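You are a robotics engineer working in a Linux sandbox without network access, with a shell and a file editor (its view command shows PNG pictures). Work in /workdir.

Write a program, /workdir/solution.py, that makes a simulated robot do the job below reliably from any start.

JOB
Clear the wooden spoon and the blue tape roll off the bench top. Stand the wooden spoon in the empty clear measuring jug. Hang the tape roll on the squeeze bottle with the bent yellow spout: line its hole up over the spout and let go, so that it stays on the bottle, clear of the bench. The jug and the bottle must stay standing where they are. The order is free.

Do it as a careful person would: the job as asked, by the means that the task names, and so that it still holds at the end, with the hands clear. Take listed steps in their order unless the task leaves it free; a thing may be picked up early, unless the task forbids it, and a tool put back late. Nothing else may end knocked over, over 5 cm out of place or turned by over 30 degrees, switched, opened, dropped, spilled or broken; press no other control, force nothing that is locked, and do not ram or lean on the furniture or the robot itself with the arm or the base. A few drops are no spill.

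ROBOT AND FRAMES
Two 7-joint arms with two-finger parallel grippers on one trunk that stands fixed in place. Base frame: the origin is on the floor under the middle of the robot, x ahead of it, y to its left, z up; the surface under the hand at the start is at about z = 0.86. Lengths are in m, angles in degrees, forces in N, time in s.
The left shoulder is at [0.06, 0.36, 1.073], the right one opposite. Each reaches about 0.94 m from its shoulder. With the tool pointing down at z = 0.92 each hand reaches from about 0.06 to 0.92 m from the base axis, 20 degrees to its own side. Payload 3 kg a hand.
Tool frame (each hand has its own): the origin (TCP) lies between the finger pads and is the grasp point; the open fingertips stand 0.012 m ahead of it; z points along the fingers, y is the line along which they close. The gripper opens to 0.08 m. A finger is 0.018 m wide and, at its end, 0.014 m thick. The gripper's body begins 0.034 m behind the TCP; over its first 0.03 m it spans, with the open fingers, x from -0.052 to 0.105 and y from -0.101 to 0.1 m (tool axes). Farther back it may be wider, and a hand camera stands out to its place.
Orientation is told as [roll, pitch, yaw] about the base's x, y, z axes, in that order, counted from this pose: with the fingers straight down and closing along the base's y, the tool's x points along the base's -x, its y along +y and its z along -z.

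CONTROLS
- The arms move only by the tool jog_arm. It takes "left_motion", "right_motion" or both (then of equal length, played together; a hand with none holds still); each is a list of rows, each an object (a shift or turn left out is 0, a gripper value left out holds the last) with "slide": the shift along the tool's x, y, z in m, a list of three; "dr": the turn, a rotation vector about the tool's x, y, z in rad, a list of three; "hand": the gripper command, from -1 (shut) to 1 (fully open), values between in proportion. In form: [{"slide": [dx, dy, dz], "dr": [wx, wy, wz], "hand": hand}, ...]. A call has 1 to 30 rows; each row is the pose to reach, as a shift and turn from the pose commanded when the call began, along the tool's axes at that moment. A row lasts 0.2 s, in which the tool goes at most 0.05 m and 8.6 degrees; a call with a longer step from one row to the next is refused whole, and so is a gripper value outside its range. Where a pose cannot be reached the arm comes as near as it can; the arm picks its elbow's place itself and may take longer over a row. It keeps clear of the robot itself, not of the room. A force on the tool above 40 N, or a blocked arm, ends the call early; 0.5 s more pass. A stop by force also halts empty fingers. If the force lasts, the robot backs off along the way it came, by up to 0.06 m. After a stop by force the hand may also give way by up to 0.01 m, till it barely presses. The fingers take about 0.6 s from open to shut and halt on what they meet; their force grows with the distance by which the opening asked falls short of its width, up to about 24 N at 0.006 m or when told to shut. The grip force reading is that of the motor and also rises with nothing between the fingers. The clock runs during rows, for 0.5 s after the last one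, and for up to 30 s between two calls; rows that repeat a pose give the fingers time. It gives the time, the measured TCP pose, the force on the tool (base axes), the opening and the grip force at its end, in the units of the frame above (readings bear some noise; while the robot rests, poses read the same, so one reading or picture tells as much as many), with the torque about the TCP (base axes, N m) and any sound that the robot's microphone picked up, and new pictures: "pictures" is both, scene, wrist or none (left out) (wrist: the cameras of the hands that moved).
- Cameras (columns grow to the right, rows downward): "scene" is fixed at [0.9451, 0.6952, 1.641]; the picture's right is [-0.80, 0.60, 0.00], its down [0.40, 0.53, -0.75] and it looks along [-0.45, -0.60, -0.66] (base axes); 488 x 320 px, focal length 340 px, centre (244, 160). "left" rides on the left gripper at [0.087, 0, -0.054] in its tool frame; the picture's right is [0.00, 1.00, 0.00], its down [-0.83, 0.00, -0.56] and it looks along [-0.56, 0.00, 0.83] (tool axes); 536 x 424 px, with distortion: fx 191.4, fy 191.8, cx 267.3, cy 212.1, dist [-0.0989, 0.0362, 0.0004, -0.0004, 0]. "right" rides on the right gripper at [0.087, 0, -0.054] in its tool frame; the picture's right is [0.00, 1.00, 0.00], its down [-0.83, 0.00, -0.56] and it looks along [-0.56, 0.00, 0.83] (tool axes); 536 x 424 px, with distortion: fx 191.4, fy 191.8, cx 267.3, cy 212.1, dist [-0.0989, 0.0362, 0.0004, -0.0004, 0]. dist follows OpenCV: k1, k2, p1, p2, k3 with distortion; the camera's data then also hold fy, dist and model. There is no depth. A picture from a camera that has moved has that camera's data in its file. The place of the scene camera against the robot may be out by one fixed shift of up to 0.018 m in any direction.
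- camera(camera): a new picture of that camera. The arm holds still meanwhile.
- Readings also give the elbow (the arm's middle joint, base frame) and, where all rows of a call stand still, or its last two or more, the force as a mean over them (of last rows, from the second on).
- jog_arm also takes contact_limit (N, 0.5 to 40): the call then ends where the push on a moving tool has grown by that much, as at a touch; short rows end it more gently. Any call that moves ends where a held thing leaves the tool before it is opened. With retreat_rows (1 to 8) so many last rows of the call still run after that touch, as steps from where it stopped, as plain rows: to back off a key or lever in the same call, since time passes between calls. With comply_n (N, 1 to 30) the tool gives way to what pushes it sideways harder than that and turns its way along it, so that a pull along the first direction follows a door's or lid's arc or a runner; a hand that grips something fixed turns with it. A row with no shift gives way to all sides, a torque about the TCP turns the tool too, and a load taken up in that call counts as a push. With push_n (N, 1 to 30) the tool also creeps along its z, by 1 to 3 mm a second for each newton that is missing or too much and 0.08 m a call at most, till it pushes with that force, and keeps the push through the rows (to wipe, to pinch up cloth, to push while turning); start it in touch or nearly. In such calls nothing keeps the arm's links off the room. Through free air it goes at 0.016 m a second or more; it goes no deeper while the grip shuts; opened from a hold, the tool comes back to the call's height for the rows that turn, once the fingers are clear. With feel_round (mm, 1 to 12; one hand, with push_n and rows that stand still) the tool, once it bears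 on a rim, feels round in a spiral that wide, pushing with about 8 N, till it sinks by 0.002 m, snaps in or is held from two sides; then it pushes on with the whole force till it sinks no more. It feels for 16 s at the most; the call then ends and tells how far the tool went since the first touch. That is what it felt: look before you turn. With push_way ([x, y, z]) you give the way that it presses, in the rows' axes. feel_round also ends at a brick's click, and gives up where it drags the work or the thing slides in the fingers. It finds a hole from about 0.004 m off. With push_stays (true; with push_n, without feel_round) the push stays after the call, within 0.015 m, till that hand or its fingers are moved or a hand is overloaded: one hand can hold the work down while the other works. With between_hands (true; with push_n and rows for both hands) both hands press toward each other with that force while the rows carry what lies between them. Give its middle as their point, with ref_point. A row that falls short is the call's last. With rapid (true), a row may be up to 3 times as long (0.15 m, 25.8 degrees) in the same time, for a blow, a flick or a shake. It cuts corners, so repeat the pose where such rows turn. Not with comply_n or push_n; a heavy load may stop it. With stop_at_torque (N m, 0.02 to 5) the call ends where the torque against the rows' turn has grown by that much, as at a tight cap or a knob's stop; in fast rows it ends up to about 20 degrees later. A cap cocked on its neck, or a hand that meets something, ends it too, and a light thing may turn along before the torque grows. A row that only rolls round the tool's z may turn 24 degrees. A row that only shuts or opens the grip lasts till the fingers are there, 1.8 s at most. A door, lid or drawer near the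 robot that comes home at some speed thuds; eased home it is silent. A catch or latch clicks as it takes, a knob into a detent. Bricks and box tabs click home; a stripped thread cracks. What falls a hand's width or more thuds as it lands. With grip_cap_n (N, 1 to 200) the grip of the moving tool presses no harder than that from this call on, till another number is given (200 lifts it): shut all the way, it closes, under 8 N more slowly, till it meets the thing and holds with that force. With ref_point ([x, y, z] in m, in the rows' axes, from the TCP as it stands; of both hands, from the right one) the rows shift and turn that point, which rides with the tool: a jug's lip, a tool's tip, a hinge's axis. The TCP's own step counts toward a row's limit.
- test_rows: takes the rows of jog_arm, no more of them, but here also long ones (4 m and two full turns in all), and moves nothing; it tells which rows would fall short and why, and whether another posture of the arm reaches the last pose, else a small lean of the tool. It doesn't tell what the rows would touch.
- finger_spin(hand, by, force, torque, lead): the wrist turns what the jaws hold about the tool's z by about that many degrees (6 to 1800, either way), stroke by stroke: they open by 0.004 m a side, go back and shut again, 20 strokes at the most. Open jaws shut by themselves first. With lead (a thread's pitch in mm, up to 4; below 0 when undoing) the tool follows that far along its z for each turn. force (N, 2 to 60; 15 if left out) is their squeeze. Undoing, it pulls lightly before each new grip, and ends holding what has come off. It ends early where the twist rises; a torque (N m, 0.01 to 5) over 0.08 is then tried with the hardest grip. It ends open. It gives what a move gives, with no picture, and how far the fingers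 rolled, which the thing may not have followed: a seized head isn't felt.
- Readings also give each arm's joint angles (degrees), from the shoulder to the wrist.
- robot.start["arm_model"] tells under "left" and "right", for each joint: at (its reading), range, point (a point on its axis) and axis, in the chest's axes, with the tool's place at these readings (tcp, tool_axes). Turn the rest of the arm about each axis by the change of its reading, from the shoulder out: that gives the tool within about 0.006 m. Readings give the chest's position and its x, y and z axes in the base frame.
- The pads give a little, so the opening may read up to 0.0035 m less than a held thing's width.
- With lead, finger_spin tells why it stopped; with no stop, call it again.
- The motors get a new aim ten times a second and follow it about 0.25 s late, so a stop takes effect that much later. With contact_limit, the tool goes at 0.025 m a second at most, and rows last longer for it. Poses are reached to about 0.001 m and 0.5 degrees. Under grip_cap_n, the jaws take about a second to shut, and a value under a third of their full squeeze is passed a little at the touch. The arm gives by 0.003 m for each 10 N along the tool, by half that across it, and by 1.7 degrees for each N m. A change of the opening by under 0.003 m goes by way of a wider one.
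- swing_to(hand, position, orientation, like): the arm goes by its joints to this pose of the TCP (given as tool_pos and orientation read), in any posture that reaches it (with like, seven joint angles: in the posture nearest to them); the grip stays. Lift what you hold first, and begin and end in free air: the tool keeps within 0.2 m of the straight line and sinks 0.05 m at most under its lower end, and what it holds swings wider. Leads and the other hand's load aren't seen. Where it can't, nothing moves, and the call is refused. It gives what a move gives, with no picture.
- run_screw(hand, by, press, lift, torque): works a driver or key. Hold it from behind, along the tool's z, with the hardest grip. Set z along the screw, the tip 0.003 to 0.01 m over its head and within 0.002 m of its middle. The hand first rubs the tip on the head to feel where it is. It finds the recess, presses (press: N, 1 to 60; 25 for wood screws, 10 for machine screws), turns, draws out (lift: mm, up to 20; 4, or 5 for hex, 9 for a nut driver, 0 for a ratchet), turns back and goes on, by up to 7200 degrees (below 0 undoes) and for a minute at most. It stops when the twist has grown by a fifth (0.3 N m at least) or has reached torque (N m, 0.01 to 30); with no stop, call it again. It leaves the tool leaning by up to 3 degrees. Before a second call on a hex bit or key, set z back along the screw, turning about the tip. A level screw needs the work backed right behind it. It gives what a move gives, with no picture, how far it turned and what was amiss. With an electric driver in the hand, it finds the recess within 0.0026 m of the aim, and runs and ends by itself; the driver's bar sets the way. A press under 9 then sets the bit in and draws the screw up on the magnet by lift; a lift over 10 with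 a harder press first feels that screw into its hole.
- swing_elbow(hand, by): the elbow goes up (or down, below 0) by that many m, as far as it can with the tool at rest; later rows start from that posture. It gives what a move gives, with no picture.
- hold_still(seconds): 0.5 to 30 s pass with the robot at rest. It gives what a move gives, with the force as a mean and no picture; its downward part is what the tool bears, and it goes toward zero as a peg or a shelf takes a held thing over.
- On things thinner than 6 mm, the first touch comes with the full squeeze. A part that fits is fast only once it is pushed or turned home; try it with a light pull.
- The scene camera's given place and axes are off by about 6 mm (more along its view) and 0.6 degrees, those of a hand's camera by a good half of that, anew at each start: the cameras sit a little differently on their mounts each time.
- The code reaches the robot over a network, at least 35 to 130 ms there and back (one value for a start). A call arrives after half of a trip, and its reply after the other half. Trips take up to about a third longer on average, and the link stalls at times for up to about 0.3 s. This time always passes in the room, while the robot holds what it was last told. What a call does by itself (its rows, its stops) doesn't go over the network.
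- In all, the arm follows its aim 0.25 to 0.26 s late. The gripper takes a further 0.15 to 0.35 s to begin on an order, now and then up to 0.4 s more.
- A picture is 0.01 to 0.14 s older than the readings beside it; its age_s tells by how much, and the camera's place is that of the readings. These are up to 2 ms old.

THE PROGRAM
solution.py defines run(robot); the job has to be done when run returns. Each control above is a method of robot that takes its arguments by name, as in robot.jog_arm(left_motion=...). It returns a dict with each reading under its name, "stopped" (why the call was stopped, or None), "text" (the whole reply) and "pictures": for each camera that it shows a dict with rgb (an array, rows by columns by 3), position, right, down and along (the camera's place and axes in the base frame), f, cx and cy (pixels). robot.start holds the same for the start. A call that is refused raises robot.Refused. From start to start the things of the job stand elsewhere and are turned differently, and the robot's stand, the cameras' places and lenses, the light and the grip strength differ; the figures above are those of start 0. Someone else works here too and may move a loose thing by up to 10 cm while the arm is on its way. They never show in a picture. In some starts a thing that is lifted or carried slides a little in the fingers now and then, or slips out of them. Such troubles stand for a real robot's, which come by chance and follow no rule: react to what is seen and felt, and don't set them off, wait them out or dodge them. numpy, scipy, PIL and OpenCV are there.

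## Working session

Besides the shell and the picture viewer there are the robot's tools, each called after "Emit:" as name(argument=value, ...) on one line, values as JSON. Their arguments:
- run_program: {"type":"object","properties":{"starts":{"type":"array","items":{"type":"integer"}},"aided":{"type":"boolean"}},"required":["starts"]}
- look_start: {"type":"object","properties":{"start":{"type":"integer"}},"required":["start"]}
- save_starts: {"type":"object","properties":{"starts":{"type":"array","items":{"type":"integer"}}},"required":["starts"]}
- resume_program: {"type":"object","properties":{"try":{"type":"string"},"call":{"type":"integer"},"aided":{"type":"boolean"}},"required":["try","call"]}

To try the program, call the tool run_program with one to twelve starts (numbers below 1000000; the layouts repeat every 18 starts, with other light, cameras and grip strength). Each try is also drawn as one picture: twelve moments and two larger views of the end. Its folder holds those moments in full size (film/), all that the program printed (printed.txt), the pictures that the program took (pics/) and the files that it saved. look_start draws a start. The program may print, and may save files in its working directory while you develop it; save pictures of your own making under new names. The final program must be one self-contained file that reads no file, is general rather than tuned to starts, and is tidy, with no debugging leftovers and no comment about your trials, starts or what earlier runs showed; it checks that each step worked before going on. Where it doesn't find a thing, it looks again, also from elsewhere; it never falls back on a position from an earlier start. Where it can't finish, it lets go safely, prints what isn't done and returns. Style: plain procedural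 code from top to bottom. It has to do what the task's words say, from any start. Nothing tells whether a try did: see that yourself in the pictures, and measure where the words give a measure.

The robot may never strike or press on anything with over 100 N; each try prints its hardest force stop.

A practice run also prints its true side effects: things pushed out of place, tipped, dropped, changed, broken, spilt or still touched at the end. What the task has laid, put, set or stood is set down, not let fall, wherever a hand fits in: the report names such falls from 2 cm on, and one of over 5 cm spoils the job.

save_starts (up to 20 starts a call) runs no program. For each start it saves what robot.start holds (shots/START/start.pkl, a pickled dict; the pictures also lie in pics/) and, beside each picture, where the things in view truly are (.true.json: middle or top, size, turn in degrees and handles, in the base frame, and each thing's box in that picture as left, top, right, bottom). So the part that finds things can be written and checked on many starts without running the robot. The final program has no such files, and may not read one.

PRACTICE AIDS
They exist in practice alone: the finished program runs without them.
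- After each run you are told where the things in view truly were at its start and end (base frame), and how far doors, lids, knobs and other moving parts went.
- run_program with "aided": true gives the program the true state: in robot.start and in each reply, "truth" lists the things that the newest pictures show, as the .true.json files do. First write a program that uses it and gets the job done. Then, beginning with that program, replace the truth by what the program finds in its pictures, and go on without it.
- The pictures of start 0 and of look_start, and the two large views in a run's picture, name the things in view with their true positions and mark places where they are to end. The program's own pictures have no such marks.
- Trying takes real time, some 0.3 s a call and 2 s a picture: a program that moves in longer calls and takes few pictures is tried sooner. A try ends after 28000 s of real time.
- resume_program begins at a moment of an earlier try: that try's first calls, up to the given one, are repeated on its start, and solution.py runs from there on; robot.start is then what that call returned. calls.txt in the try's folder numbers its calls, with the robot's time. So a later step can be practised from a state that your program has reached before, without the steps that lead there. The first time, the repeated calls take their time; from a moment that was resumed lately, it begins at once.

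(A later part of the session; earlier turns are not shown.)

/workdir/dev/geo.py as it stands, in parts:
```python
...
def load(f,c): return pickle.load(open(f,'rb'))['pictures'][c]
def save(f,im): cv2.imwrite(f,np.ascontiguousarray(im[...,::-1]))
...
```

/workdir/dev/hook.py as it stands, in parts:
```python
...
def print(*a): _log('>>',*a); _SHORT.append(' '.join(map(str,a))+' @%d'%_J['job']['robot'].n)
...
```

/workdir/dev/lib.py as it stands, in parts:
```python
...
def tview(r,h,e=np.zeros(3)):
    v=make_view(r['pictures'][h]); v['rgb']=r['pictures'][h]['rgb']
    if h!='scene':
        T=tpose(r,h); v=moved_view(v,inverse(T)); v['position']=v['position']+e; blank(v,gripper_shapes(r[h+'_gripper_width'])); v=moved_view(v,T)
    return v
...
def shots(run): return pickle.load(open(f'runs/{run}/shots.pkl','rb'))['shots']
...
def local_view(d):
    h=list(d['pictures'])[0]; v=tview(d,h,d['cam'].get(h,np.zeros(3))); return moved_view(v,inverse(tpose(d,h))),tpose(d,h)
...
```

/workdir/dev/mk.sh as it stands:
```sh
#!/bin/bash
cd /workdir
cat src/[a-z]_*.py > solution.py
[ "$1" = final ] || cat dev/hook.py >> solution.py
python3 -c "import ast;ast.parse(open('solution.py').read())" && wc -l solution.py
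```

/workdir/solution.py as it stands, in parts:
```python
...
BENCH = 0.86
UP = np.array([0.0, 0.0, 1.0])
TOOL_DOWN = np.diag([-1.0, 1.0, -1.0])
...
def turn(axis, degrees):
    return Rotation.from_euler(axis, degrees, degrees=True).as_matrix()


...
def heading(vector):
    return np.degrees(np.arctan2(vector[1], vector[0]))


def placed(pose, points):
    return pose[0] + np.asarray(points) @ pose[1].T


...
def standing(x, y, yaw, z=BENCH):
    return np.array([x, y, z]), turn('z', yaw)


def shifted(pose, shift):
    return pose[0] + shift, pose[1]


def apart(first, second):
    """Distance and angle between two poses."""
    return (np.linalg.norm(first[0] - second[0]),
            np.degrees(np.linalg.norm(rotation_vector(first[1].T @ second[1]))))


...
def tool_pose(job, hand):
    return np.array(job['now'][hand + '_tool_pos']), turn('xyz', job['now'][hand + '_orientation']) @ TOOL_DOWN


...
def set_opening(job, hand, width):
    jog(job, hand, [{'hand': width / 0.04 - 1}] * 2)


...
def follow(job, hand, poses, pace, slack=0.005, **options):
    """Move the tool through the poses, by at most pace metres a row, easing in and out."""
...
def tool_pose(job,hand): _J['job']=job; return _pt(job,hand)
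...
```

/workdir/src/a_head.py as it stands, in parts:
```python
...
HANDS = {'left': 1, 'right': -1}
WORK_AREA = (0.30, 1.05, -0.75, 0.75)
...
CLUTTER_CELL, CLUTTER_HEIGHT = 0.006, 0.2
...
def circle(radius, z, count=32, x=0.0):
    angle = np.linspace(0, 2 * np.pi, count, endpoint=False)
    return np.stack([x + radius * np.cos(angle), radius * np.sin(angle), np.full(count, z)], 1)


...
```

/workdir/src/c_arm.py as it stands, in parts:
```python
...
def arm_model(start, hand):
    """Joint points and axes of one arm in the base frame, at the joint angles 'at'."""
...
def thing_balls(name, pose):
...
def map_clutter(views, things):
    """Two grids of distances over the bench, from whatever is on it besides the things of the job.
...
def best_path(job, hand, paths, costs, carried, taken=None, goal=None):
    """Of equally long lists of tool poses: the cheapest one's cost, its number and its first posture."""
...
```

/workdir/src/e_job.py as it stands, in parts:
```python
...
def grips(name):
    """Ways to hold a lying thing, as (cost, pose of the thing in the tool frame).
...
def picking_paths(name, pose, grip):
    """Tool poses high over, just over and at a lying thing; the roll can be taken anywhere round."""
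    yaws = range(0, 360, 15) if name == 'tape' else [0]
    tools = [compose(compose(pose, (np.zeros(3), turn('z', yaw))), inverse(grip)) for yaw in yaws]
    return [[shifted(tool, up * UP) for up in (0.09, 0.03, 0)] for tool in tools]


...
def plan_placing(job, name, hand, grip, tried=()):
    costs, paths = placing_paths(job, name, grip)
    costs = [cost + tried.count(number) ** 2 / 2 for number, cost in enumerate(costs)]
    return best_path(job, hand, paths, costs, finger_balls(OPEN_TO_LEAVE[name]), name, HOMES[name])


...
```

Emit:
run_program(starts=[1013,1017,1019,2102,2136,2054], aided=true)

```text
start 1013: the program ran to its end; ended at 352 s after 134 calls; force stops 0; side effects: none; picture: runs/039_start1013/film.png
truly, at the start (base frame, m): wooden spoon middle [0.732, -0.047, 0.868], turned -91.0 degrees; cloudy jug top [0.575, -0.185, 0.864], turned 20.0 degrees; masking tape roll middle [0.743, 0.331, 0.869], turned -23.0 degrees; wash bottle middle [0.592, 0.005, 0.965], turned -108.0 degrees; cloudy measuring jug middle [0.563, -0.19, 0.915], turned 20.0 degrees
truly, at the end (base frame, m): wooden spoon middle [0.615, -0.221, 0.982], turned 138.0 degrees; cloudy jug top [0.575, -0.185, 0.864], turned 21.0 degrees; masking tape roll middle [0.593, 0.007, 1.004], turned -77.0 degrees; wash bottle middle [0.592, 0.005, 0.965], turned -108.0 degrees
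truly, parts that move: upright clamp handle slides from 0 (shut) to -43 (open) mm: 0 at the start, 0 to 0 on the way, 0 at the end; upright clamp screw turns from 0 (shut) to 3700 (open) degrees: 7.3 at the start, 7.3 to 7.3 on the way, 7.3 at the end; upright clamp pad slides from -58 (shut) to 42 (open) mm: 0.1 at the start, 0.1 to 0.1 on the way, 0.1 at the end; dispenser trigger turns from 0 (shut) to 8 (open) degrees: -0 at the start, -0 to -0 on the way, -0 at the end; upper belt switch turns from -50 (shut) to 50 (open) degrees: 0 at the start, 0 to 0 on the way, 0 at the end; lower belt switch turns from -50 (shut) to 50 (open) degrees: 0 at the start, 0 to 0 on the way, 0 at the end; belt speed switch turns from -45 (shut) to 45 (open) degrees: -45 at the start, -45 to -45 on the way, -45 at the end; middle clamp screw turns from 0 (shut) to 3700 (open) degrees: 7.3 at the start, 7.3 to 7.3 on the way, 7.3 at the end
Setback: the spoon is not in the fingers @24
Setback: the spoon has been moved @44
Done: the spoon is at the jug. @134
Done: the tape is at the bottle. @134

start 1017: the program ran to its end; ended at 413 s after 162 calls; force stops 0; side effects: none; picture: runs/039_start1017/film.png
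truly, at the start (base frame, m): wooden spoon middle [0.653, -0.141, 0.868], turned -87.0 degrees; cloudy jug top [0.537, -0.403, 0.864], turned -92.0 degrees; masking tape roll middle [0.654, 0.317, 0.869], turned 62.0 degrees; wash bottle middle [0.654, 0.162, 0.965], turned 180.0 degrees; cloudy measuring jug middle [0.537, -0.39, 0.915], turned -92.0 degrees
truly, at the end (base frame, m): wooden spoon middle [0.51, -0.357, 0.983], turned -60.0 degrees; cloudy jug top [0.537, -0.403, 0.864], turned -92.0 degrees; masking tape roll middle [0.654, 0.161, 1.004], turned -165.0 degrees; wash bottle middle [0.654, 0.162, 0.965], turned -180.0 degrees
truly, parts that move: upright clamp handle slides from 0 (shut) to -43 (open) mm: 0 at the start, 0 to 0 on the way, 0 at the end; upright clamp screw turns from 0 (shut) to 3700 (open) degrees: 7.3 at the start, 7.3 to 7.3 on the way, 7.3 at the end; upright clamp pad slides from -58 (shut) to 42 (open) mm: 0.1 at the start, 0.1 to 0.1 on the way, 0.1 at the end; dispenser trigger turns from 0 (shut) to 8 (open) degrees: -0 at the start, -0 to -0 on the way, -0 at the end; upper belt switch turns from -50 (shut) to 50 (open) degrees: 0 at the start, 0 to 0 on the way, 0 at the end; lower belt switch turns from -50 (shut) to 50 (open) degrees: 0 at the start, 0 to 0 on the way, 0 at the end; belt speed switch turns from -45 (shut) to 45 (open) degrees: -45 at the start, -45 to -45 on the way, -45 at the end; middle clamp screw turns from 0 (shut) to 3700 (open) degrees: 7.3 at the start, 7.3 to 7.3 on the way, 7.3 at the end
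Setback: the spoon is not in the fingers @25
Setback: the spoon is not in the fingers @48
Setback: the tape is not in the fingers @108
Done: the spoon is at the jug. @162
Done: the tape is at the bottle. @162

start 1019: the program ran to its end; ended at 227 s after 89 calls; force stops 0; side effects: none; picture: runs/039_start1019/film.png
truly, at the start (base frame, m): wooden spoon middle [0.563, 0.124, 0.868], turned -131.0 degrees; cloudy jug top [0.559, -0.233, 0.864], turned -14.0 degrees; masking tape roll middle [0.557, 0.434, 0.869], turned -18.0 degrees; wash bottle middle [0.73, 0.249, 0.965], turned -90.0 degrees; cloudy measuring jug middle [0.546, -0.23, 0.915], turned -14.0 degrees
truly, at the end (base frame, m): wooden spoon middle [0.539, -0.283, 0.983], turned 65.0 degrees; masking tape roll middle [0.732, 0.251, 1.004], turned -132.0 degrees; wash bottle middle [0.73, 0.249, 0.965], turned -90.0 degrees
truly, parts that move: upright clamp handle slides from 0 (shut) to -43 (open) mm: 0 at the start, 0 to 0 on the way, 0 at the end; upright clamp screw turns from 0 (shut) to 3700 (open) degrees: 7.3 at the start, 7.3 to 7.3 on the way, 7.3 at the end; upright clamp pad slides from -58 (shut) to 42 (open) mm: 0.1 at the start, 0.1 to 0.1 on the way, 0.1 at the end; dispenser trigger turns from 0 (shut) to 8 (open) degrees: -0 at the start, -0 to -0 on the way, -0 at the end; upper belt switch turns from -50 (shut) to 50 (open) degrees: 0 at the start, 0 to 0 on the way, 0 at the end; lower belt switch turns from -50 (shut) to 50 (open) degrees: 0 at the start, 0 to 0 on the way, 0 at the end; belt speed switch turns from -45 (shut) to 45 (open) degrees: -45 at the start, -45 to -45 on the way, -45 at the end; middle clamp screw turns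 from 0 (shut) to 3700 (open) degrees: 7.3 at the start, 7.3 to 7.3 on the way, 7.3 at the end
Done: the spoon is at the jug. @89
Done: the tape is at the bottle. @89

start 2102: the program ran to its end; ended at 821 s after 298 calls; force stops 0; side effects: wooden spoon was dropped, not set down; picture: runs/039_start2102/film.png
truly, at the start (base frame, m): wooden spoon middle [0.536, -0.118, 0.868], turned 136.0 degrees; cloudy jug top [0.583, -0.375, 0.864], turned -34.0 degrees; masking tape roll middle [0.673, 0.208, 0.869], turned -7.0 degrees; wash bottle middle [0.521, 0.346, 0.965], turned -45.0 degrees; cloudy measuring jug middle [0.572, -0.368, 0.915], turned -34.0 degrees; upright clamp handle middle [0.857, 0.069, 1.062], slid to 0.0 (shut 0.0, open -0.043); dispenser trigger middle [0.987, -0.17, 1.057], turned to -0.0 degrees (shut 0.0, open 8.0); upright clamp screw middle [0.868, 0.068, 0.986], turned to 7.3 degrees (shut 0.0, open 3700.0)
truly, at the end (base frame, m): wooden spoon middle [0.673, -0.453, 0.868], turned 83.0 degrees; masking tape roll middle [0.519, 0.348, 1.004], turned -79.0 degrees; wash bottle middle [0.521, 0.346, 0.965], turned -45.0 degrees
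truly, parts that move: upright clamp handle slides from 0 (shut) to -43 (open) mm: 0 at the start, 0 to 0 on the way, 0 at the end; dispenser trigger turns from 0 (shut) to 8 (open) degrees: -0 at the start, -0 to -0 on the way, -0 at the end; upright clamp screw turns from 0 (shut) to 3700 (open) degrees: 7.3 at the start, 7.3 to 7.3 on the way, 7.3 at the end; upright clamp pad slides from -58 (shut) to 42 (open) mm: 0.1 at the start, 0.1 to 0.1 on the way, 0.1 at the end; upper belt switch turns from -50 (shut) to 50 (open) degrees: 0 at the start, -0.3 to 0 on the way, -0.2 at the end; lower belt switch turns from -50 (shut) to 50 (open) degrees: 0 at the start, 0 to 0.1 on the way, 0.1 at the end; belt speed switch turns from -45 (shut) to 45 (open) degrees: -45 at the start, -45 to -45 on the way, -45 at the end; middle clamp screw turns from 0 (shut) to 3700 (open) degrees: 7.3 at the start, 7.3 to 7.3 on the way, 7.3 at the end
Setback: the spoon has been moved @19
Setback: the spoon is not in the fingers @43
Setback: the spoon is not in the fingers @68
Setback: the right hand ended 0.019 m and 0 degrees short of its aim @89
Setback: the right hand ended 0.030 m and 0 degrees short of its aim @99
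Setback: the right hand ended 0.028 m and 0 degrees short of its aim @108
Setback: the right hand ended 0.027 m and 0 degrees short of its aim @115
Setback: the right hand ended 0.019 m and 0 degrees short of its aim @125
Setback: the right hand ended 0.028 m and 0 degrees short of its aim @135
Setback: the right hand ended 0.028 m and 0 degrees short of its aim @142
Setback: the right hand ended 0.019 m and 0 degrees short of its aim @149
Setback: the right hand ended 0.017 m and 0 degrees short of its aim @155
Setback: the right hand ended 0.024 m and 0 degrees short of its aim @205
Setback: the right hand ended 0.027 m and 0 degrees short of its aim @212
Setback: the right hand ended 0.027 m and 0 degrees short of its aim @222
Setback: the right hand ended 0.018 m and 1 degrees short of its aim @227
Setback: the right hand ended 0.026 m and 0 degrees short of its aim @237
Setback: the right hand ended 0.028 m and 0 degrees short of its aim @244
Setback: the right hand ended 0.018 m and 0 degrees short of its aim @251
Setback: the right hand ended 0.027 m and 0 degrees short of its aim @261
Setback: the right hand ended 0.018 m and 0 degrees short of its aim @268
Setback: the right hand ended 0.018 m and 0 degrees short of its aim @273
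Setback: the right hand ended 0.021 m and 0 degrees short of its aim @284
Setback: the right hand ended 0.026 m and 0 degrees short of its aim @295
Not done: the spoon is not seen at the jug. @298
Done: the tape is at the bottle. @298

start 2136: the program ran to its end; ended at 220 s after 90 calls; force stops 0; side effects: none; picture: runs/039_start2136/film.png
truly, at the start (base frame, m): wooden spoon middle [0.648, -0.013, 0.868], turned -51.0 degrees; cloudy jug top [0.518, -0.356, 0.864], turned 155.0 degrees; masking tape roll middle [0.697, 0.393, 0.869], turned 9.0 degrees; wash bottle middle [0.557, 0.195, 0.965], turned 54.0 degrees; cloudy measuring jug middle [0.53, -0.362, 0.915], turned 155.0 degrees
truly, at the end (base frame, m): wooden spoon middle [0.499, -0.304, 0.982], turned -71.0 degrees; cloudy jug top [0.518, -0.356, 0.864], turned 155.0 degrees; masking tape roll middle [0.554, 0.194, 1.004], turned -136.0 degrees; wash bottle middle [0.557, 0.195, 0.965], turned 54.0 degrees
truly, parts that move: upright clamp handle slides from 0 (shut) to -43 (open) mm: 0 at the start, 0 to 0 on the way, 0 at the end; upright clamp screw turns from 0 (shut) to 3700 (open) degrees: 7.3 at the start, 7.3 to 7.3 on the way, 7.3 at the end; upright clamp pad slides from -58 (shut) to 42 (open) mm: 0.1 at the start, 0.1 to 0.1 on the way, 0.1 at the end; dispenser trigger turns from 0 (shut) to 8 (open) degrees: -0 at the start, -0 to -0 on the way, -0 at the end; upper belt switch turns from -50 (shut) to 50 (open) degrees: 0 at the start, 0 to 0 on the way, 0 at the end; lower belt switch turns from -50 (shut) to 50 (open) degrees: 0 at the start, 0 to 0 on the way, 0 at the end; belt speed switch turns from -45 (shut) to 45 (open) degrees: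 -45 at the start, -45 to -45 on the way, -45 at the end; middle clamp screw turns from 0 (shut) to 3700 (open) degrees: 7.3 at the start, 7.3 to 7.3 on the way, 7.3 at the end
Done: the spoon is at the jug. @90
Done: the tape is at the bottle. @90

start 2054: the program ran to its end; ended at 219 s after 90 calls; force stops 0; side effects: none; picture: runs/039_start2054/film.png
truly, at the start (base frame, m): wooden spoon middle [0.49, -0.005, 0.868], turned -75.0 degrees; cloudy jug top [0.5, -0.417, 0.864], turned -17.0 degrees; masking tape roll middle [0.534, 0.344, 0.869], turned 104.0 degrees; wash bottle middle [0.641, 0.177, 0.965], turned -95.0 degrees; upright clamp handle middle [0.807, 0.069, 1.062], slid to 0.0 (shut 0.0, open -0.043); cloudy measuring jug middle [0.487, -0.413, 0.915], turned -17.0 degrees; upright clamp screw middle [0.818, 0.068, 0.986], turned to 7.3 degrees (shut 0.0, open 3700.0); transparent beaker middle [0.919, 0.307, 0.946], turned 157.0 degrees
truly, at the end (base frame, m): wooden spoon middle [0.474, -0.369, 0.982], turned -64.0 degrees; cloudy jug top [0.5, -0.418, 0.864], turned -17.0 degrees; masking tape roll middle [0.643, 0.179, 1.004], turned 44.0 degrees; wash bottle middle [0.641, 0.177, 0.965], turned -95.0 degrees; cloudy measuring jug middle [0.488, -0.414, 0.915], turned -17.0 degrees
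truly, parts that move: upright clamp handle slides from 0 (shut) to -43 (open) mm: 0 at the start, 0 to 0 on the way, 0 at the end; upright clamp screw turns from 0 (shut) to 3700 (open) degrees: 7.3 at the start, 7.3 to 7.3 on the way, 7.3 at the end; upright clamp pad slides from -58 (shut) to 42 (open) mm: 0.1 at the start, 0.1 to 0.1 on the way, 0.1 at the end; dispenser trigger turns from 0 (shut) to 8 (open) degrees: -0 at the start, -0 to -0 on the way, -0 at the end; upper belt switch turns from -50 (shut) to 50 (open) degrees: 0 at the start, 0 to 0 on the way, 0 at the end; lower belt switch turns from -50 (shut) to 50 (open) degrees: 0 at the start, 0 to 0 on the way, 0 at the end; belt speed switch turns from -45 (shut) to 45 (open) degrees: -45 at the start, -45 to -45 on the way, -45 at the end; middle clamp screw turns from 0 (shut) to 3700 (open) degrees: 7.3 at the start, 7.3 to 7.3 on the way, 7.3 at the end
Done: the spoon is at the jug. @90
Done: the tape is at the bottle. @90
```

```bash
cd /workdir && cut -c1-190 runs/039_start2102/log.txt | sed -n 1,75p
```

```text
  locate jug [ 0.581 -0.375  0.86 ] 0.37
  locate bottle [0.531 0.335 0.86 ] 0.54
  locate spoon [ 0.534 -0.117  0.866] 0.73
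  locate tape [0.673 0.208 0.869] 0.8
plan spoon right style 0 path 0 [  10.   10.   10.  122.    7.   52. -121.] t 32.5
  refit 17 spoon s0.72 [ 2.3 -6.2] 0.1 err [ 0 -5  0]
  refit 19 spoon s0.00 [-2.  -7.4] 4.1 err [-61 -53   0]
>> Setback: the spoon has been moved
  locate jug [ 0.581 -0.374  0.86 ] 0.36
  locate bottle [0.531 0.335 0.86 ] 0.54
  locate spoon [ 0.593 -0.076  0.866] 0.74
  locate tape [0.673 0.208 0.869] 0.81
plan spoon right style 6 path 0 [  15.   18.   10.  111.    6.   53. -104.] t 88.7
  refit 36 spoon s0.77 [ 1.4 -7.4] 0.2 err [ 0 -6  0]
  refit 38 spoon s0.60 [ 1.3 -2.2] -0.0 err [ 1 -8  0]
  held spoon s0.96 [-23.    3.3  14.6] turn [-0.1  2.4 -0.6] w 0.0105 err [ 0 -6  0]
place 18 [ 13.   7.  -5. 101. -35. 107. -47.]
STOP 43 119.0 stopped in row 9 (right hand): the held thing left the tool; the commanded pose is now the measured one
>> Setback: the spoon is not in the fingers
  locate jug [ 0.581 -0.374  0.86 ] 0.38
  locate bottle [0.531 0.335 0.86 ] 0.55
  locate spoon [ 0.639 -0.144  0.866] 0.72 0.02
  locate tape [0.673 0.208 0.869] 0.81
plan spoon right style 26 path 0 [  31.   18.   -9.  112.   -4.   49. -100.] t 149.2
  swing 60 1.4s [-1.  0.  1. -0. -0.  0. -0.] [ 0.1  0.  -0.3]
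  refit 61 spoon s0.78 [ 0.7 -6. ] 0.3 err [ 0 -4  0]
  refit 63 spoon s0.69 [ 0.7 -0.8] 0.0 err [ 1 -5  0]
  held spoon s0.91 [3.5 2.9 9.1] turn [-0.  -0.3  0. ] w 0.0102 err [-1 -5  0]
place 19 [ 19.  10.  -5. 107. -52. 105. -51.]
STOP 68 188.5 stopped in row 19 (right hand): the held thing left the tool; the commanded pose is now the measured one
>> Setback: the spoon is not in the fingers
  locate jug [ 0.575 -0.38   0.86 ] 0.35
  locate bottle [0.53  0.335 0.86 ] 0.54
  locate spoon [ 0.672 -0.451  0.866] 0.74 0.02
  locate tape [0.673 0.209 0.869] 0.81
plan spoon right style 12 path 0 [ -27.   21.   10.  107.    5.   54. -104.] t 218.5
  swing 85 2.0s [ 0. -0. -0. -0.  0.  0.  0.] [-0.4  0.2  0.3]
  refit 86 spoon s0.77 [-1.6 -6. ] 0.1 err [-3 -3  0]
  refit 88 spoon s0.68 [-0.  -0.1] 0.0 err [-3 -4  0]
STOP 89 247.0 stopped in row 7 (right hand): the force on the tool changed by as much as was asked; the commanded pose now lies on the row's line, as far along as the tool got
>> Setback: the right hand ended 0.019 m and 0 degrees short of its aim
plan spoon right style 2 path 0 [-18.  19.   5. 110. -10.  51. -89.] t 250.7
  refit 96 spoon s0.77 [-0.1  0.2] -0.0 err [-3 -3  0]
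  refit 98 spoon s0.70 [ 0.6 -0.1] -0.1 err [-3 -3  0]
STOP 99 274.7 stopped in row 3 (right hand): the force on the tool changed by as much as was asked; the commanded pose now lies on the row's line, as far along as the tool got
>> Setback: the right hand ended 0.030 m and 0 degrees short of its aim
plan spoon right style 0 path 0 [ -25.   20.   10.  108.    6.   54. -102.] t 278.4
  refit 105 spoon s0.77 [ 0.1 -0.4] 0.0 err [-3 -4  0]
  refit 107 spoon s0.65 [0.1 0.5] 0.0 err [-3 -3  0]
STOP 108 298.5 stopped in row 4 (right hand): the force on the tool changed by as much as was asked; the commanded pose now lies on the row's line, as far along as the tool got
>> Setback: the right hand ended 0.028 m and 0 degrees short of its aim
plan spoon right style 4 path 0 [ -30.   22.   13.  106.   18.   58. -111.] t 302.1
  refit 112 spoon s0.76 [-0.3 -4.6] -0.0 err [-3 -8  0]
  refit 114 spoon s0.65 [0.4 4.9] 0.0 err [-3 -3  0]
STOP 115 314.9 stopped in row 4 (right hand): the force on the tool changed by as much as was asked; the commanded pose now lies on the row's line, as far along as the tool got
>> Setback: the right hand ended 0.027 m and 0 degrees short of its aim
plan spoon right style 12 path 0 [ -28.   21.   10.  106.    5.   55. -105.] t 318.8
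  refit 122 spoon s0.76 [0.3 3.7] 0.0 err [-3 -5  0]
  refit 124 spoon s0.69 [0.2 1.1] 0.0 err [-3 -3  0]
STOP 125 343.1 stopped in row 7 (right hand): the force on the tool changed by as much as was asked; the commanded pose now lies on the row's line, as far along as the tool got
>> Setback: the right hand ended 0.019 m and 0 degrees short of its aim
plan spoon right style 14 path 0 [-21.  20.   6. 109. -10.  51. -92.] t 346.8
  refit 132 spoon s0.77 [0.1 0.8] -0.0 err [-3 -4  0]
  refit 134 spoon s0.61 [-0.1  0.8] -0.0 err [-3 -3  0]
STOP 135 371.2 stopped in row 4 (right hand): the force on the tool changed by as much as was asked; the commanded pose now lies on the row's line, as far along as the tool got
>> Setback: the right hand ended 0.028 m and 0 degrees short of its aim
plan spoon right style 2 path 0 [-18.  19.   5. 110. -10.  51. -89.] t 374.9
  refit 139 spoon s0.78 [-0.   0.4] 0.0 err [-3 -3  0]
  refit 141 spoon s0.69 [0.4 0.3] -0.1 err [-3 -3  0]
STOP 142 385.7 stopped in row 4 (right hand): the force on the tool changed by as much as was asked; the commanded pose now lies on the row's line, as far along as the tool got
>> Setback: the right hand ended 0.028 m and 0 degrees short of its aim
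plan spoon right style 6 path 0 [ -22.   19.    9.  109.    6.   53. -100.] t 389.6
  refit 148 spoon s0.77 [-0.1 -1.8] 0.0 err [-3 -5  0]
STOP 149 407.2 stopped in row 12 (right hand): the force on the tool changed by as much as was asked; the commanded pose now lies on the row's line, as far along as the tool got
>> Setback: the right hand ended 0.019 m and 0 degrees short of its aim
```

View /workdir/runs/039_start2102/film.png

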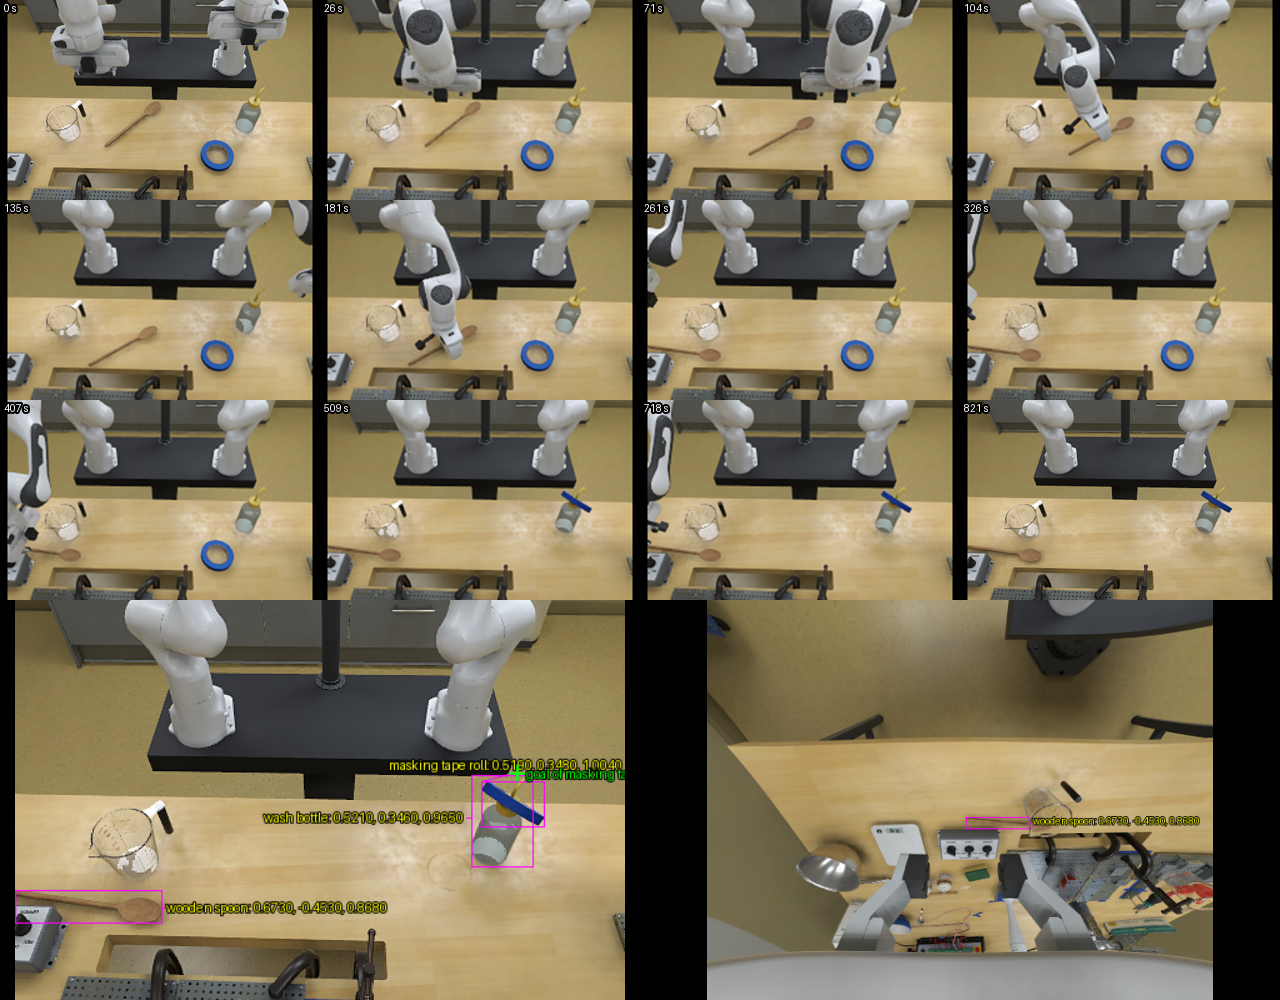

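```bash
cd /workdir && cat > dev/t17.py <<'E'
from t10 import *
run,n,name=sys.argv[1],int(sys.argv[2]),sys.argv[3]
D=pickle.load(open(f'runs/{run}/shots.pkl','rb')); S=D['shots']; k=[i for i,x in enumerate(S) if x['n']>=n][0]; d=S[k]
G=[x for x in S[:k] if min(x[h+'_gripper_width'] for h in HANDS)>.075 and x[list(x['pictures'])[0]+'_tool_pos'][2]>1.15][-4:]
job={'now':d,'arms':{h:arm_model(D['start'],h) for h in HANDS},'things':dict(d['things']),'held':None,'failed':[],'camera_error':d['cam']}
V=[tview(x,list(x['pictures'])[0],d['cam'][list(x['pictures'])[0]]) for x in G]+[tview(D['start'],h,d['cam'][h]) for h in HANDS]
job['clutter']=map_clutter(V,job['things'])
if __name__=='__main__':
    rows=[]
    for hand in HANDS:
        for style,(c,g) in enumerate(grips(name)):
            paths=picking_paths(name,job['things'][name],g); cost,num,q=best_path(job,hand,paths,np.zeros(len(paths)),np.zeros((0,4)),name)
            if np.isfinite(cost): rows.append((c+cost,hand,style,c,cost,plan_placing(job,name,hand,g)[0],g[0]))
    for r in sorted(rows,key=lambda r:r[0])[:14]: print('%.1f %s %d own %.1f pick %.1f place %.1f %s'%r)
    im=np.zeros(job['clutter'][0].shape[:2]+(3,),np.uint8)+255
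    im[job['clutter'][1][...,3]<=0]=(180,180,180); im[(job['clutter'][0]<=0).any(2)]=(0,0,0)
    im=cv2.resize(im,None,fx=5,fy=5,interpolation=cv2.INTER_NEAREST)
    for nm,p in job['things'].items():
        for x,y,z,r in thing_balls(nm,p): cv2.circle(im,(int((y-WORK_AREA[2])/CLUTTER_CELL*5),int((x-WORK_AREA[0])/CLUTTER_CELL*5)),int(r/CLUTTER_CELL*5),(255,0,0),1)
    v,T=local_view(d); save('pics/t17.png',np.vstack([im,np.pad(np.hstack([v['rgb'],G[-1]['pictures']['right']['rgb']]),((0,0),(0,im.shape[1]-1072),(0,0)))]))
E
cd dev && OMP_NUM_THREADS=1 python3 -c "
import os,sys; os.chdir('/workdir'); sys.argv=['x','039_start2102','86','spoon']; sys.path.insert(0,'dev'); __name__='__main__'; exec(open('dev/t17.py').read())"
```

```text
22.7 right 0 own 0.0 pick 22.7 place 0.3 [-0.053  0.     0.016]
23.3 right 12 own 1.0 pick 22.3 place 0.3 [-0.083  0.     0.021]
24.2 right 2 own 1.0 pick 23.2 place 0.4 [-0.056  0.     0.003]
24.8 right 14 own 2.0 pick 22.8 place 0.4 [-0.085  0.    -0.   ]
25.0 right 4 own 2.0 pick 23.0 place 0.2 [-0.048  0.     0.028]
26.1 right 16 own 3.0 pick 23.1 place 0.2 [-0.076  0.     0.039]
26.3 right 20 own 4.0 pick 22.3 place 0.5 [-0.12   0.    -0.004]
26.3 right 10 own 3.0 pick 23.3 place 0.2 [-0.02   0.     0.018]
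26.5 right 13 own 3.4 pick 23.1 place 0.3 [ 0.083 -0.     0.021]
26.9 right 1 own 2.4 pick 24.5 place 0.7 [ 0.053 -0.     0.016]
27.1 right 3 own 3.4 pick 23.7 place 3.2 [ 0.056 -0.     0.003]
28.1 right 15 own 4.4 pick 23.7 place 0.7 [ 0.085 -0.    -0.   ]
28.5 right 6 own 1.0 pick 27.5 place 0.3 [-0.024  0.     0.012]
28.5 right 5 own 4.4 pick 24.1 place 0.2 [ 0.048 -0.     0.028]
```

View /workdir/pics/t17.png

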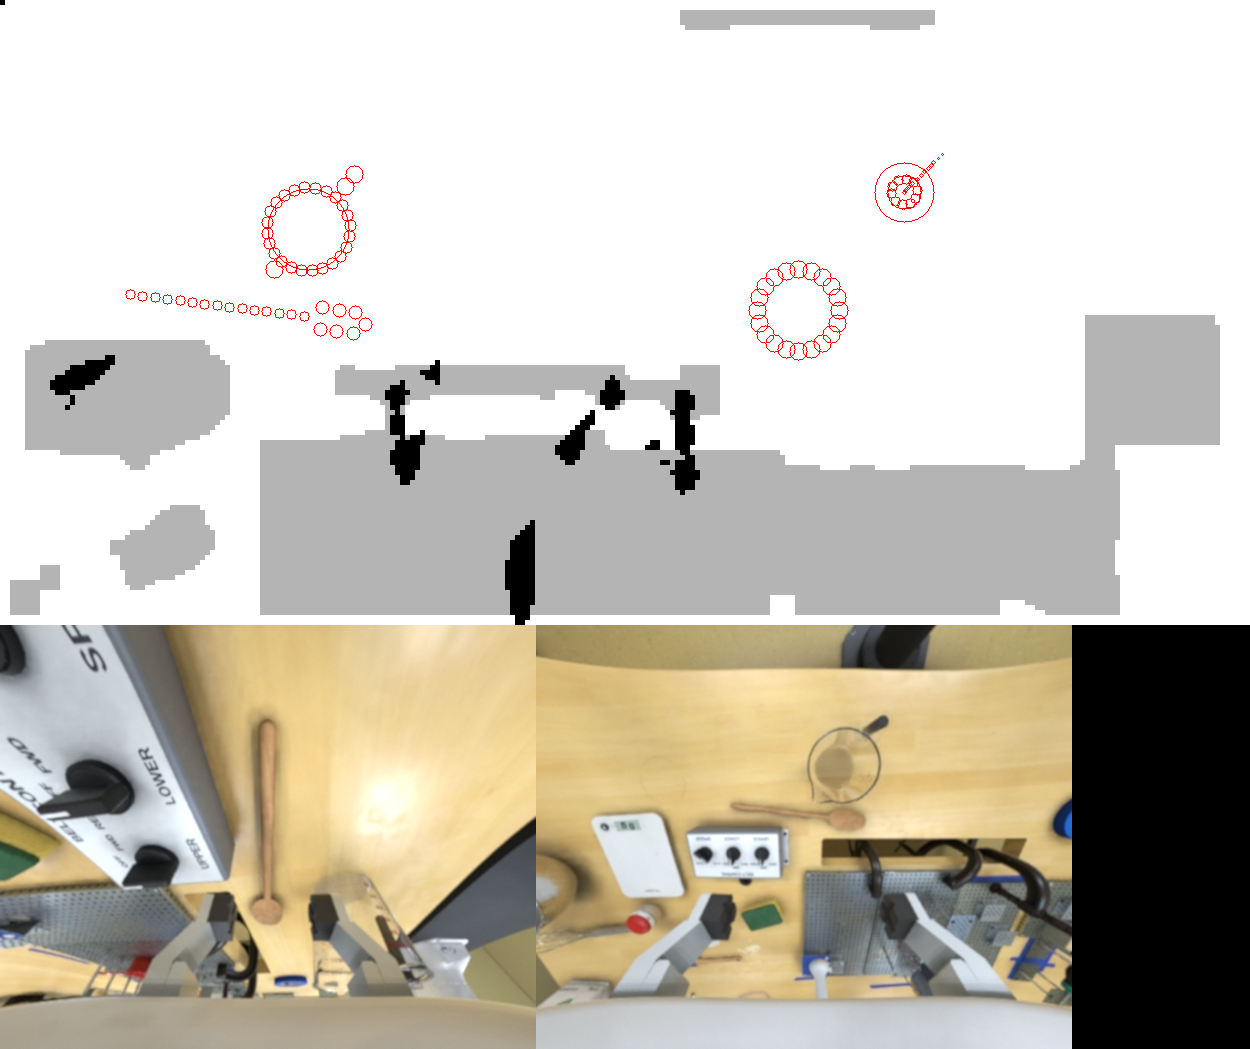

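```bash
cd /workdir && bash dev/mk.sh final && cat >> solution.py <<'E'


def run(robot):
    job = {'robot': robot, 'now': robot.start, 'held': None}
    h = 'right'
    def spoon():
        r = robot.camera(camera='scene'); t = {x['name']: x for x in r['truth']}['wooden spoon']
        return standing(*t['centre'][:2], t['yaw'], BENCH + .006), t
    p, t = spoon()
    set_opening(job, h, 0)
    for x, yaw, lean, shift, force in ((0.105, 90, 0, (0, .06), 4), (0.105, 90, 0, (.04, 0), 4), (-0.05, 90, 0, (-.04, 0), 4), (-0.05, 90, 0, (0, -.06), 4), (0.105, 90, 0, (.03, -.05), 2), (-0.12, 60, 20, (0.0, .05), 4), (0.0, 0, 0, (-0.03, .03), 4)):
        spins = [p[1] @ turn('z', yaw + k) @ turn('y', lean) @ TOOL_DOWN for k in (0, 180)]
        spin = min(spins, key=lambda s: apart((np.zeros(3), s), (np.zeros(3), tool_pose(job, h)[1]))[1])
        at = placed(p, [x, 0, 0]) - 0.012 * spin[:, 2]
        follow(job, h, [(at + .1 * UP, spin)], .04, slack=.1)
        follow(job, h, [(at + .025 * UP, spin)], .02)
        follow(job, h, [(at - .005 * UP, spin)], .003, slack=.05, contact_limit=2)
        T = tool_pose(job, h); F = job['now']['right_wrist_force']
        try: follow(job, h, [shifted(T, np.array([*shift, 0]))], .006, slack=.05, push_n=force, push_way=(-T[1][2]).tolist())
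        except Setback as s: print(s)
        E = tool_pose(job, h); F2 = job['now']['right_wrist_force']
        follow(job, h, [shifted(E, .1 * UP)], .03)
        q, t = spoon()
        print(x, yaw, shift, 'z %.4f %.4f' % (T[0][2], E[0][2]), F, F2, 'hand', np.round(E[0] - T[0], 3), 'spoon', np.round(placed(q, [x, 0, 0]) - placed(p, [x, 0, 0]), 3), round(heading((p[1].T @ q[1])[:, 0])), t.get('tilt'))
        p = q
    raise SystemExit(1)
E
```

```text
1272 solution.py
```

Emit:
run_program(starts=[2102], aided=true)

```text
start 2102: the program crashed; ended at 87 s after 44 calls; force stops 0; side effects: none; picture: runs/040_start2102/film.png
truly, at the start (base frame, m): wooden spoon middle [0.536, -0.118, 0.868], turned 136.0 degrees; cloudy jug top [0.583, -0.375, 0.864], turned -34.0 degrees; masking tape roll middle [0.673, 0.208, 0.869], turned -7.0 degrees; wash bottle middle [0.521, 0.346, 0.965], turned -45.0 degrees; cloudy measuring jug middle [0.572, -0.368, 0.915], turned -34.0 degrees; upright clamp handle middle [0.857, 0.069, 1.062], slid to 0.0 (shut 0.0, open -0.043); dispenser trigger middle [0.987, -0.17, 1.057], turned to -0.0 degrees (shut 0.0, open 8.0); upright clamp screw middle [0.868, 0.068, 0.986], turned to 7.3 degrees (shut 0.0, open 3700.0)
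truly, at the end (base frame, m): wooden spoon middle [0.539, -0.121, 0.868], turned 136.0 degrees; cloudy jug top [0.583, -0.375, 0.864], turned -34.0 degrees; masking tape roll middle [0.673, 0.208, 0.869], turned -7.0 degrees; wash bottle middle [0.521, 0.346, 0.965], turned -45.0 degrees; cloudy measuring jug middle [0.572, -0.368, 0.915], turned -34.0 degrees; middle clamp middle [0.806, -0.047, 0.816], turned 52.0 degrees; right clamp middle [0.818, -0.273, 0.816], turned 98.0 degrees; upright clamp middle [0.829, 0.067, 0.872], turned -89.0 degrees; upright clamp handle middle [0.857, 0.069, 1.062], slid to 0.0 (shut 0.0, open -0.043); upright clamp screw middle [0.868, 0.068, 0.986], turned to 7.3 degrees (shut 0.0, open 3700.0); upright clamp pad middle [0.868, 0.068, 0.882], slid to 0.0001 (shut -0.058, open 0.042)
truly, parts that move: upright clamp handle slides from 0 (shut) to -43 (open) mm: 0 at the start, 0 to 0 on the way, 0 at the end; dispenser trigger turns from 0 (shut) to 8 (open) degrees: -0 at the start, -0 to -0 on the way, -0 at the end; upright clamp screw turns from 0 (shut) to 3700 (open) degrees: 7.3 at the start, 7.3 to 7.3 on the way, 7.3 at the end; upright clamp pad slides from -58 (shut) to 42 (open) mm: 0.1 at the start, 0.1 to 0.1 on the way, 0.1 at the end; middle clamp screw turns from 0 (shut) to 3700 (open) degrees: 7.3 at the start, 7.3 to 7.3 on the way, 7.3 at the end; right clamp screw turns from 0 (shut) to 3700 (open) degrees: 7.3 at the start, 7.3 to 7.3 on the way, 7.3 at the end; upper belt switch turns from -50 (shut) to 50 (open) degrees: 0 at the start, 0 to 0 on the way, 0 at the end; lower belt switch turns from -50 (shut) to 50 (open) degrees: 0 at the start, 0 to 0 on the way, 0 at the end
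0.105 90 (0, 0.06) z 0.8795 0.8793 [-0.6, -0.7, 0.1] [1.6, -1.0, 5.6] hand [ 0.001  0.06  -0.   ] spoon [-0.001  0.059  0.   ] 1 0
0.105 90 (0.04, 0) z 0.8796 0.8793 [0.1, -0.6, 1.4] [-1.5, -0.3, 3.0] hand [ 0.04  0.   -0.  ] spoon [0.041 0.001 0.   ] -1 0
-0.05 90 (-0.04, 0) z 0.8845 0.8846 [-0.8, -0.3, 0.4] [1.3, 0.3, 3.1] hand [-0.039  0.     0.   ] spoon [-0.036  0.003  0.   ] 0 13
-0.05 90 (0, -0.06) z 0.8845 0.8845 [0.0, -0.5, 0.6] [-0.4, 0.7, 3.7] hand [-0.   -0.06  0.  ] spoon [ 0.    -0.058  0.   ] -1 13
0.105 90 (0.03, -0.05) z 0.8797 0.8792 [-0.2, 1.2, 0.3] [-0.7, -1.1, 2.4] hand [ 0.03  -0.05  -0.001] spoon [ 0.029 -0.05   0.   ] 1 7
-0.12 60 (0.0, 0.05) z 0.8856 0.8744 [0.3, -0.1, 0.1] [-2.1, -1.5, 4.4] hand [-0.     0.049 -0.011] spoon [-0.006  0.011  0.   ] -1 0
0.0 0 (-0.03, 0.03) z 0.8848 0.8847 [0.4, 0.1, 1.1] [1.5, -1.1, 3.3] hand [-0.029  0.029 -0.   ] spoon [-0.027  0.028  0.   ] 1 0
```

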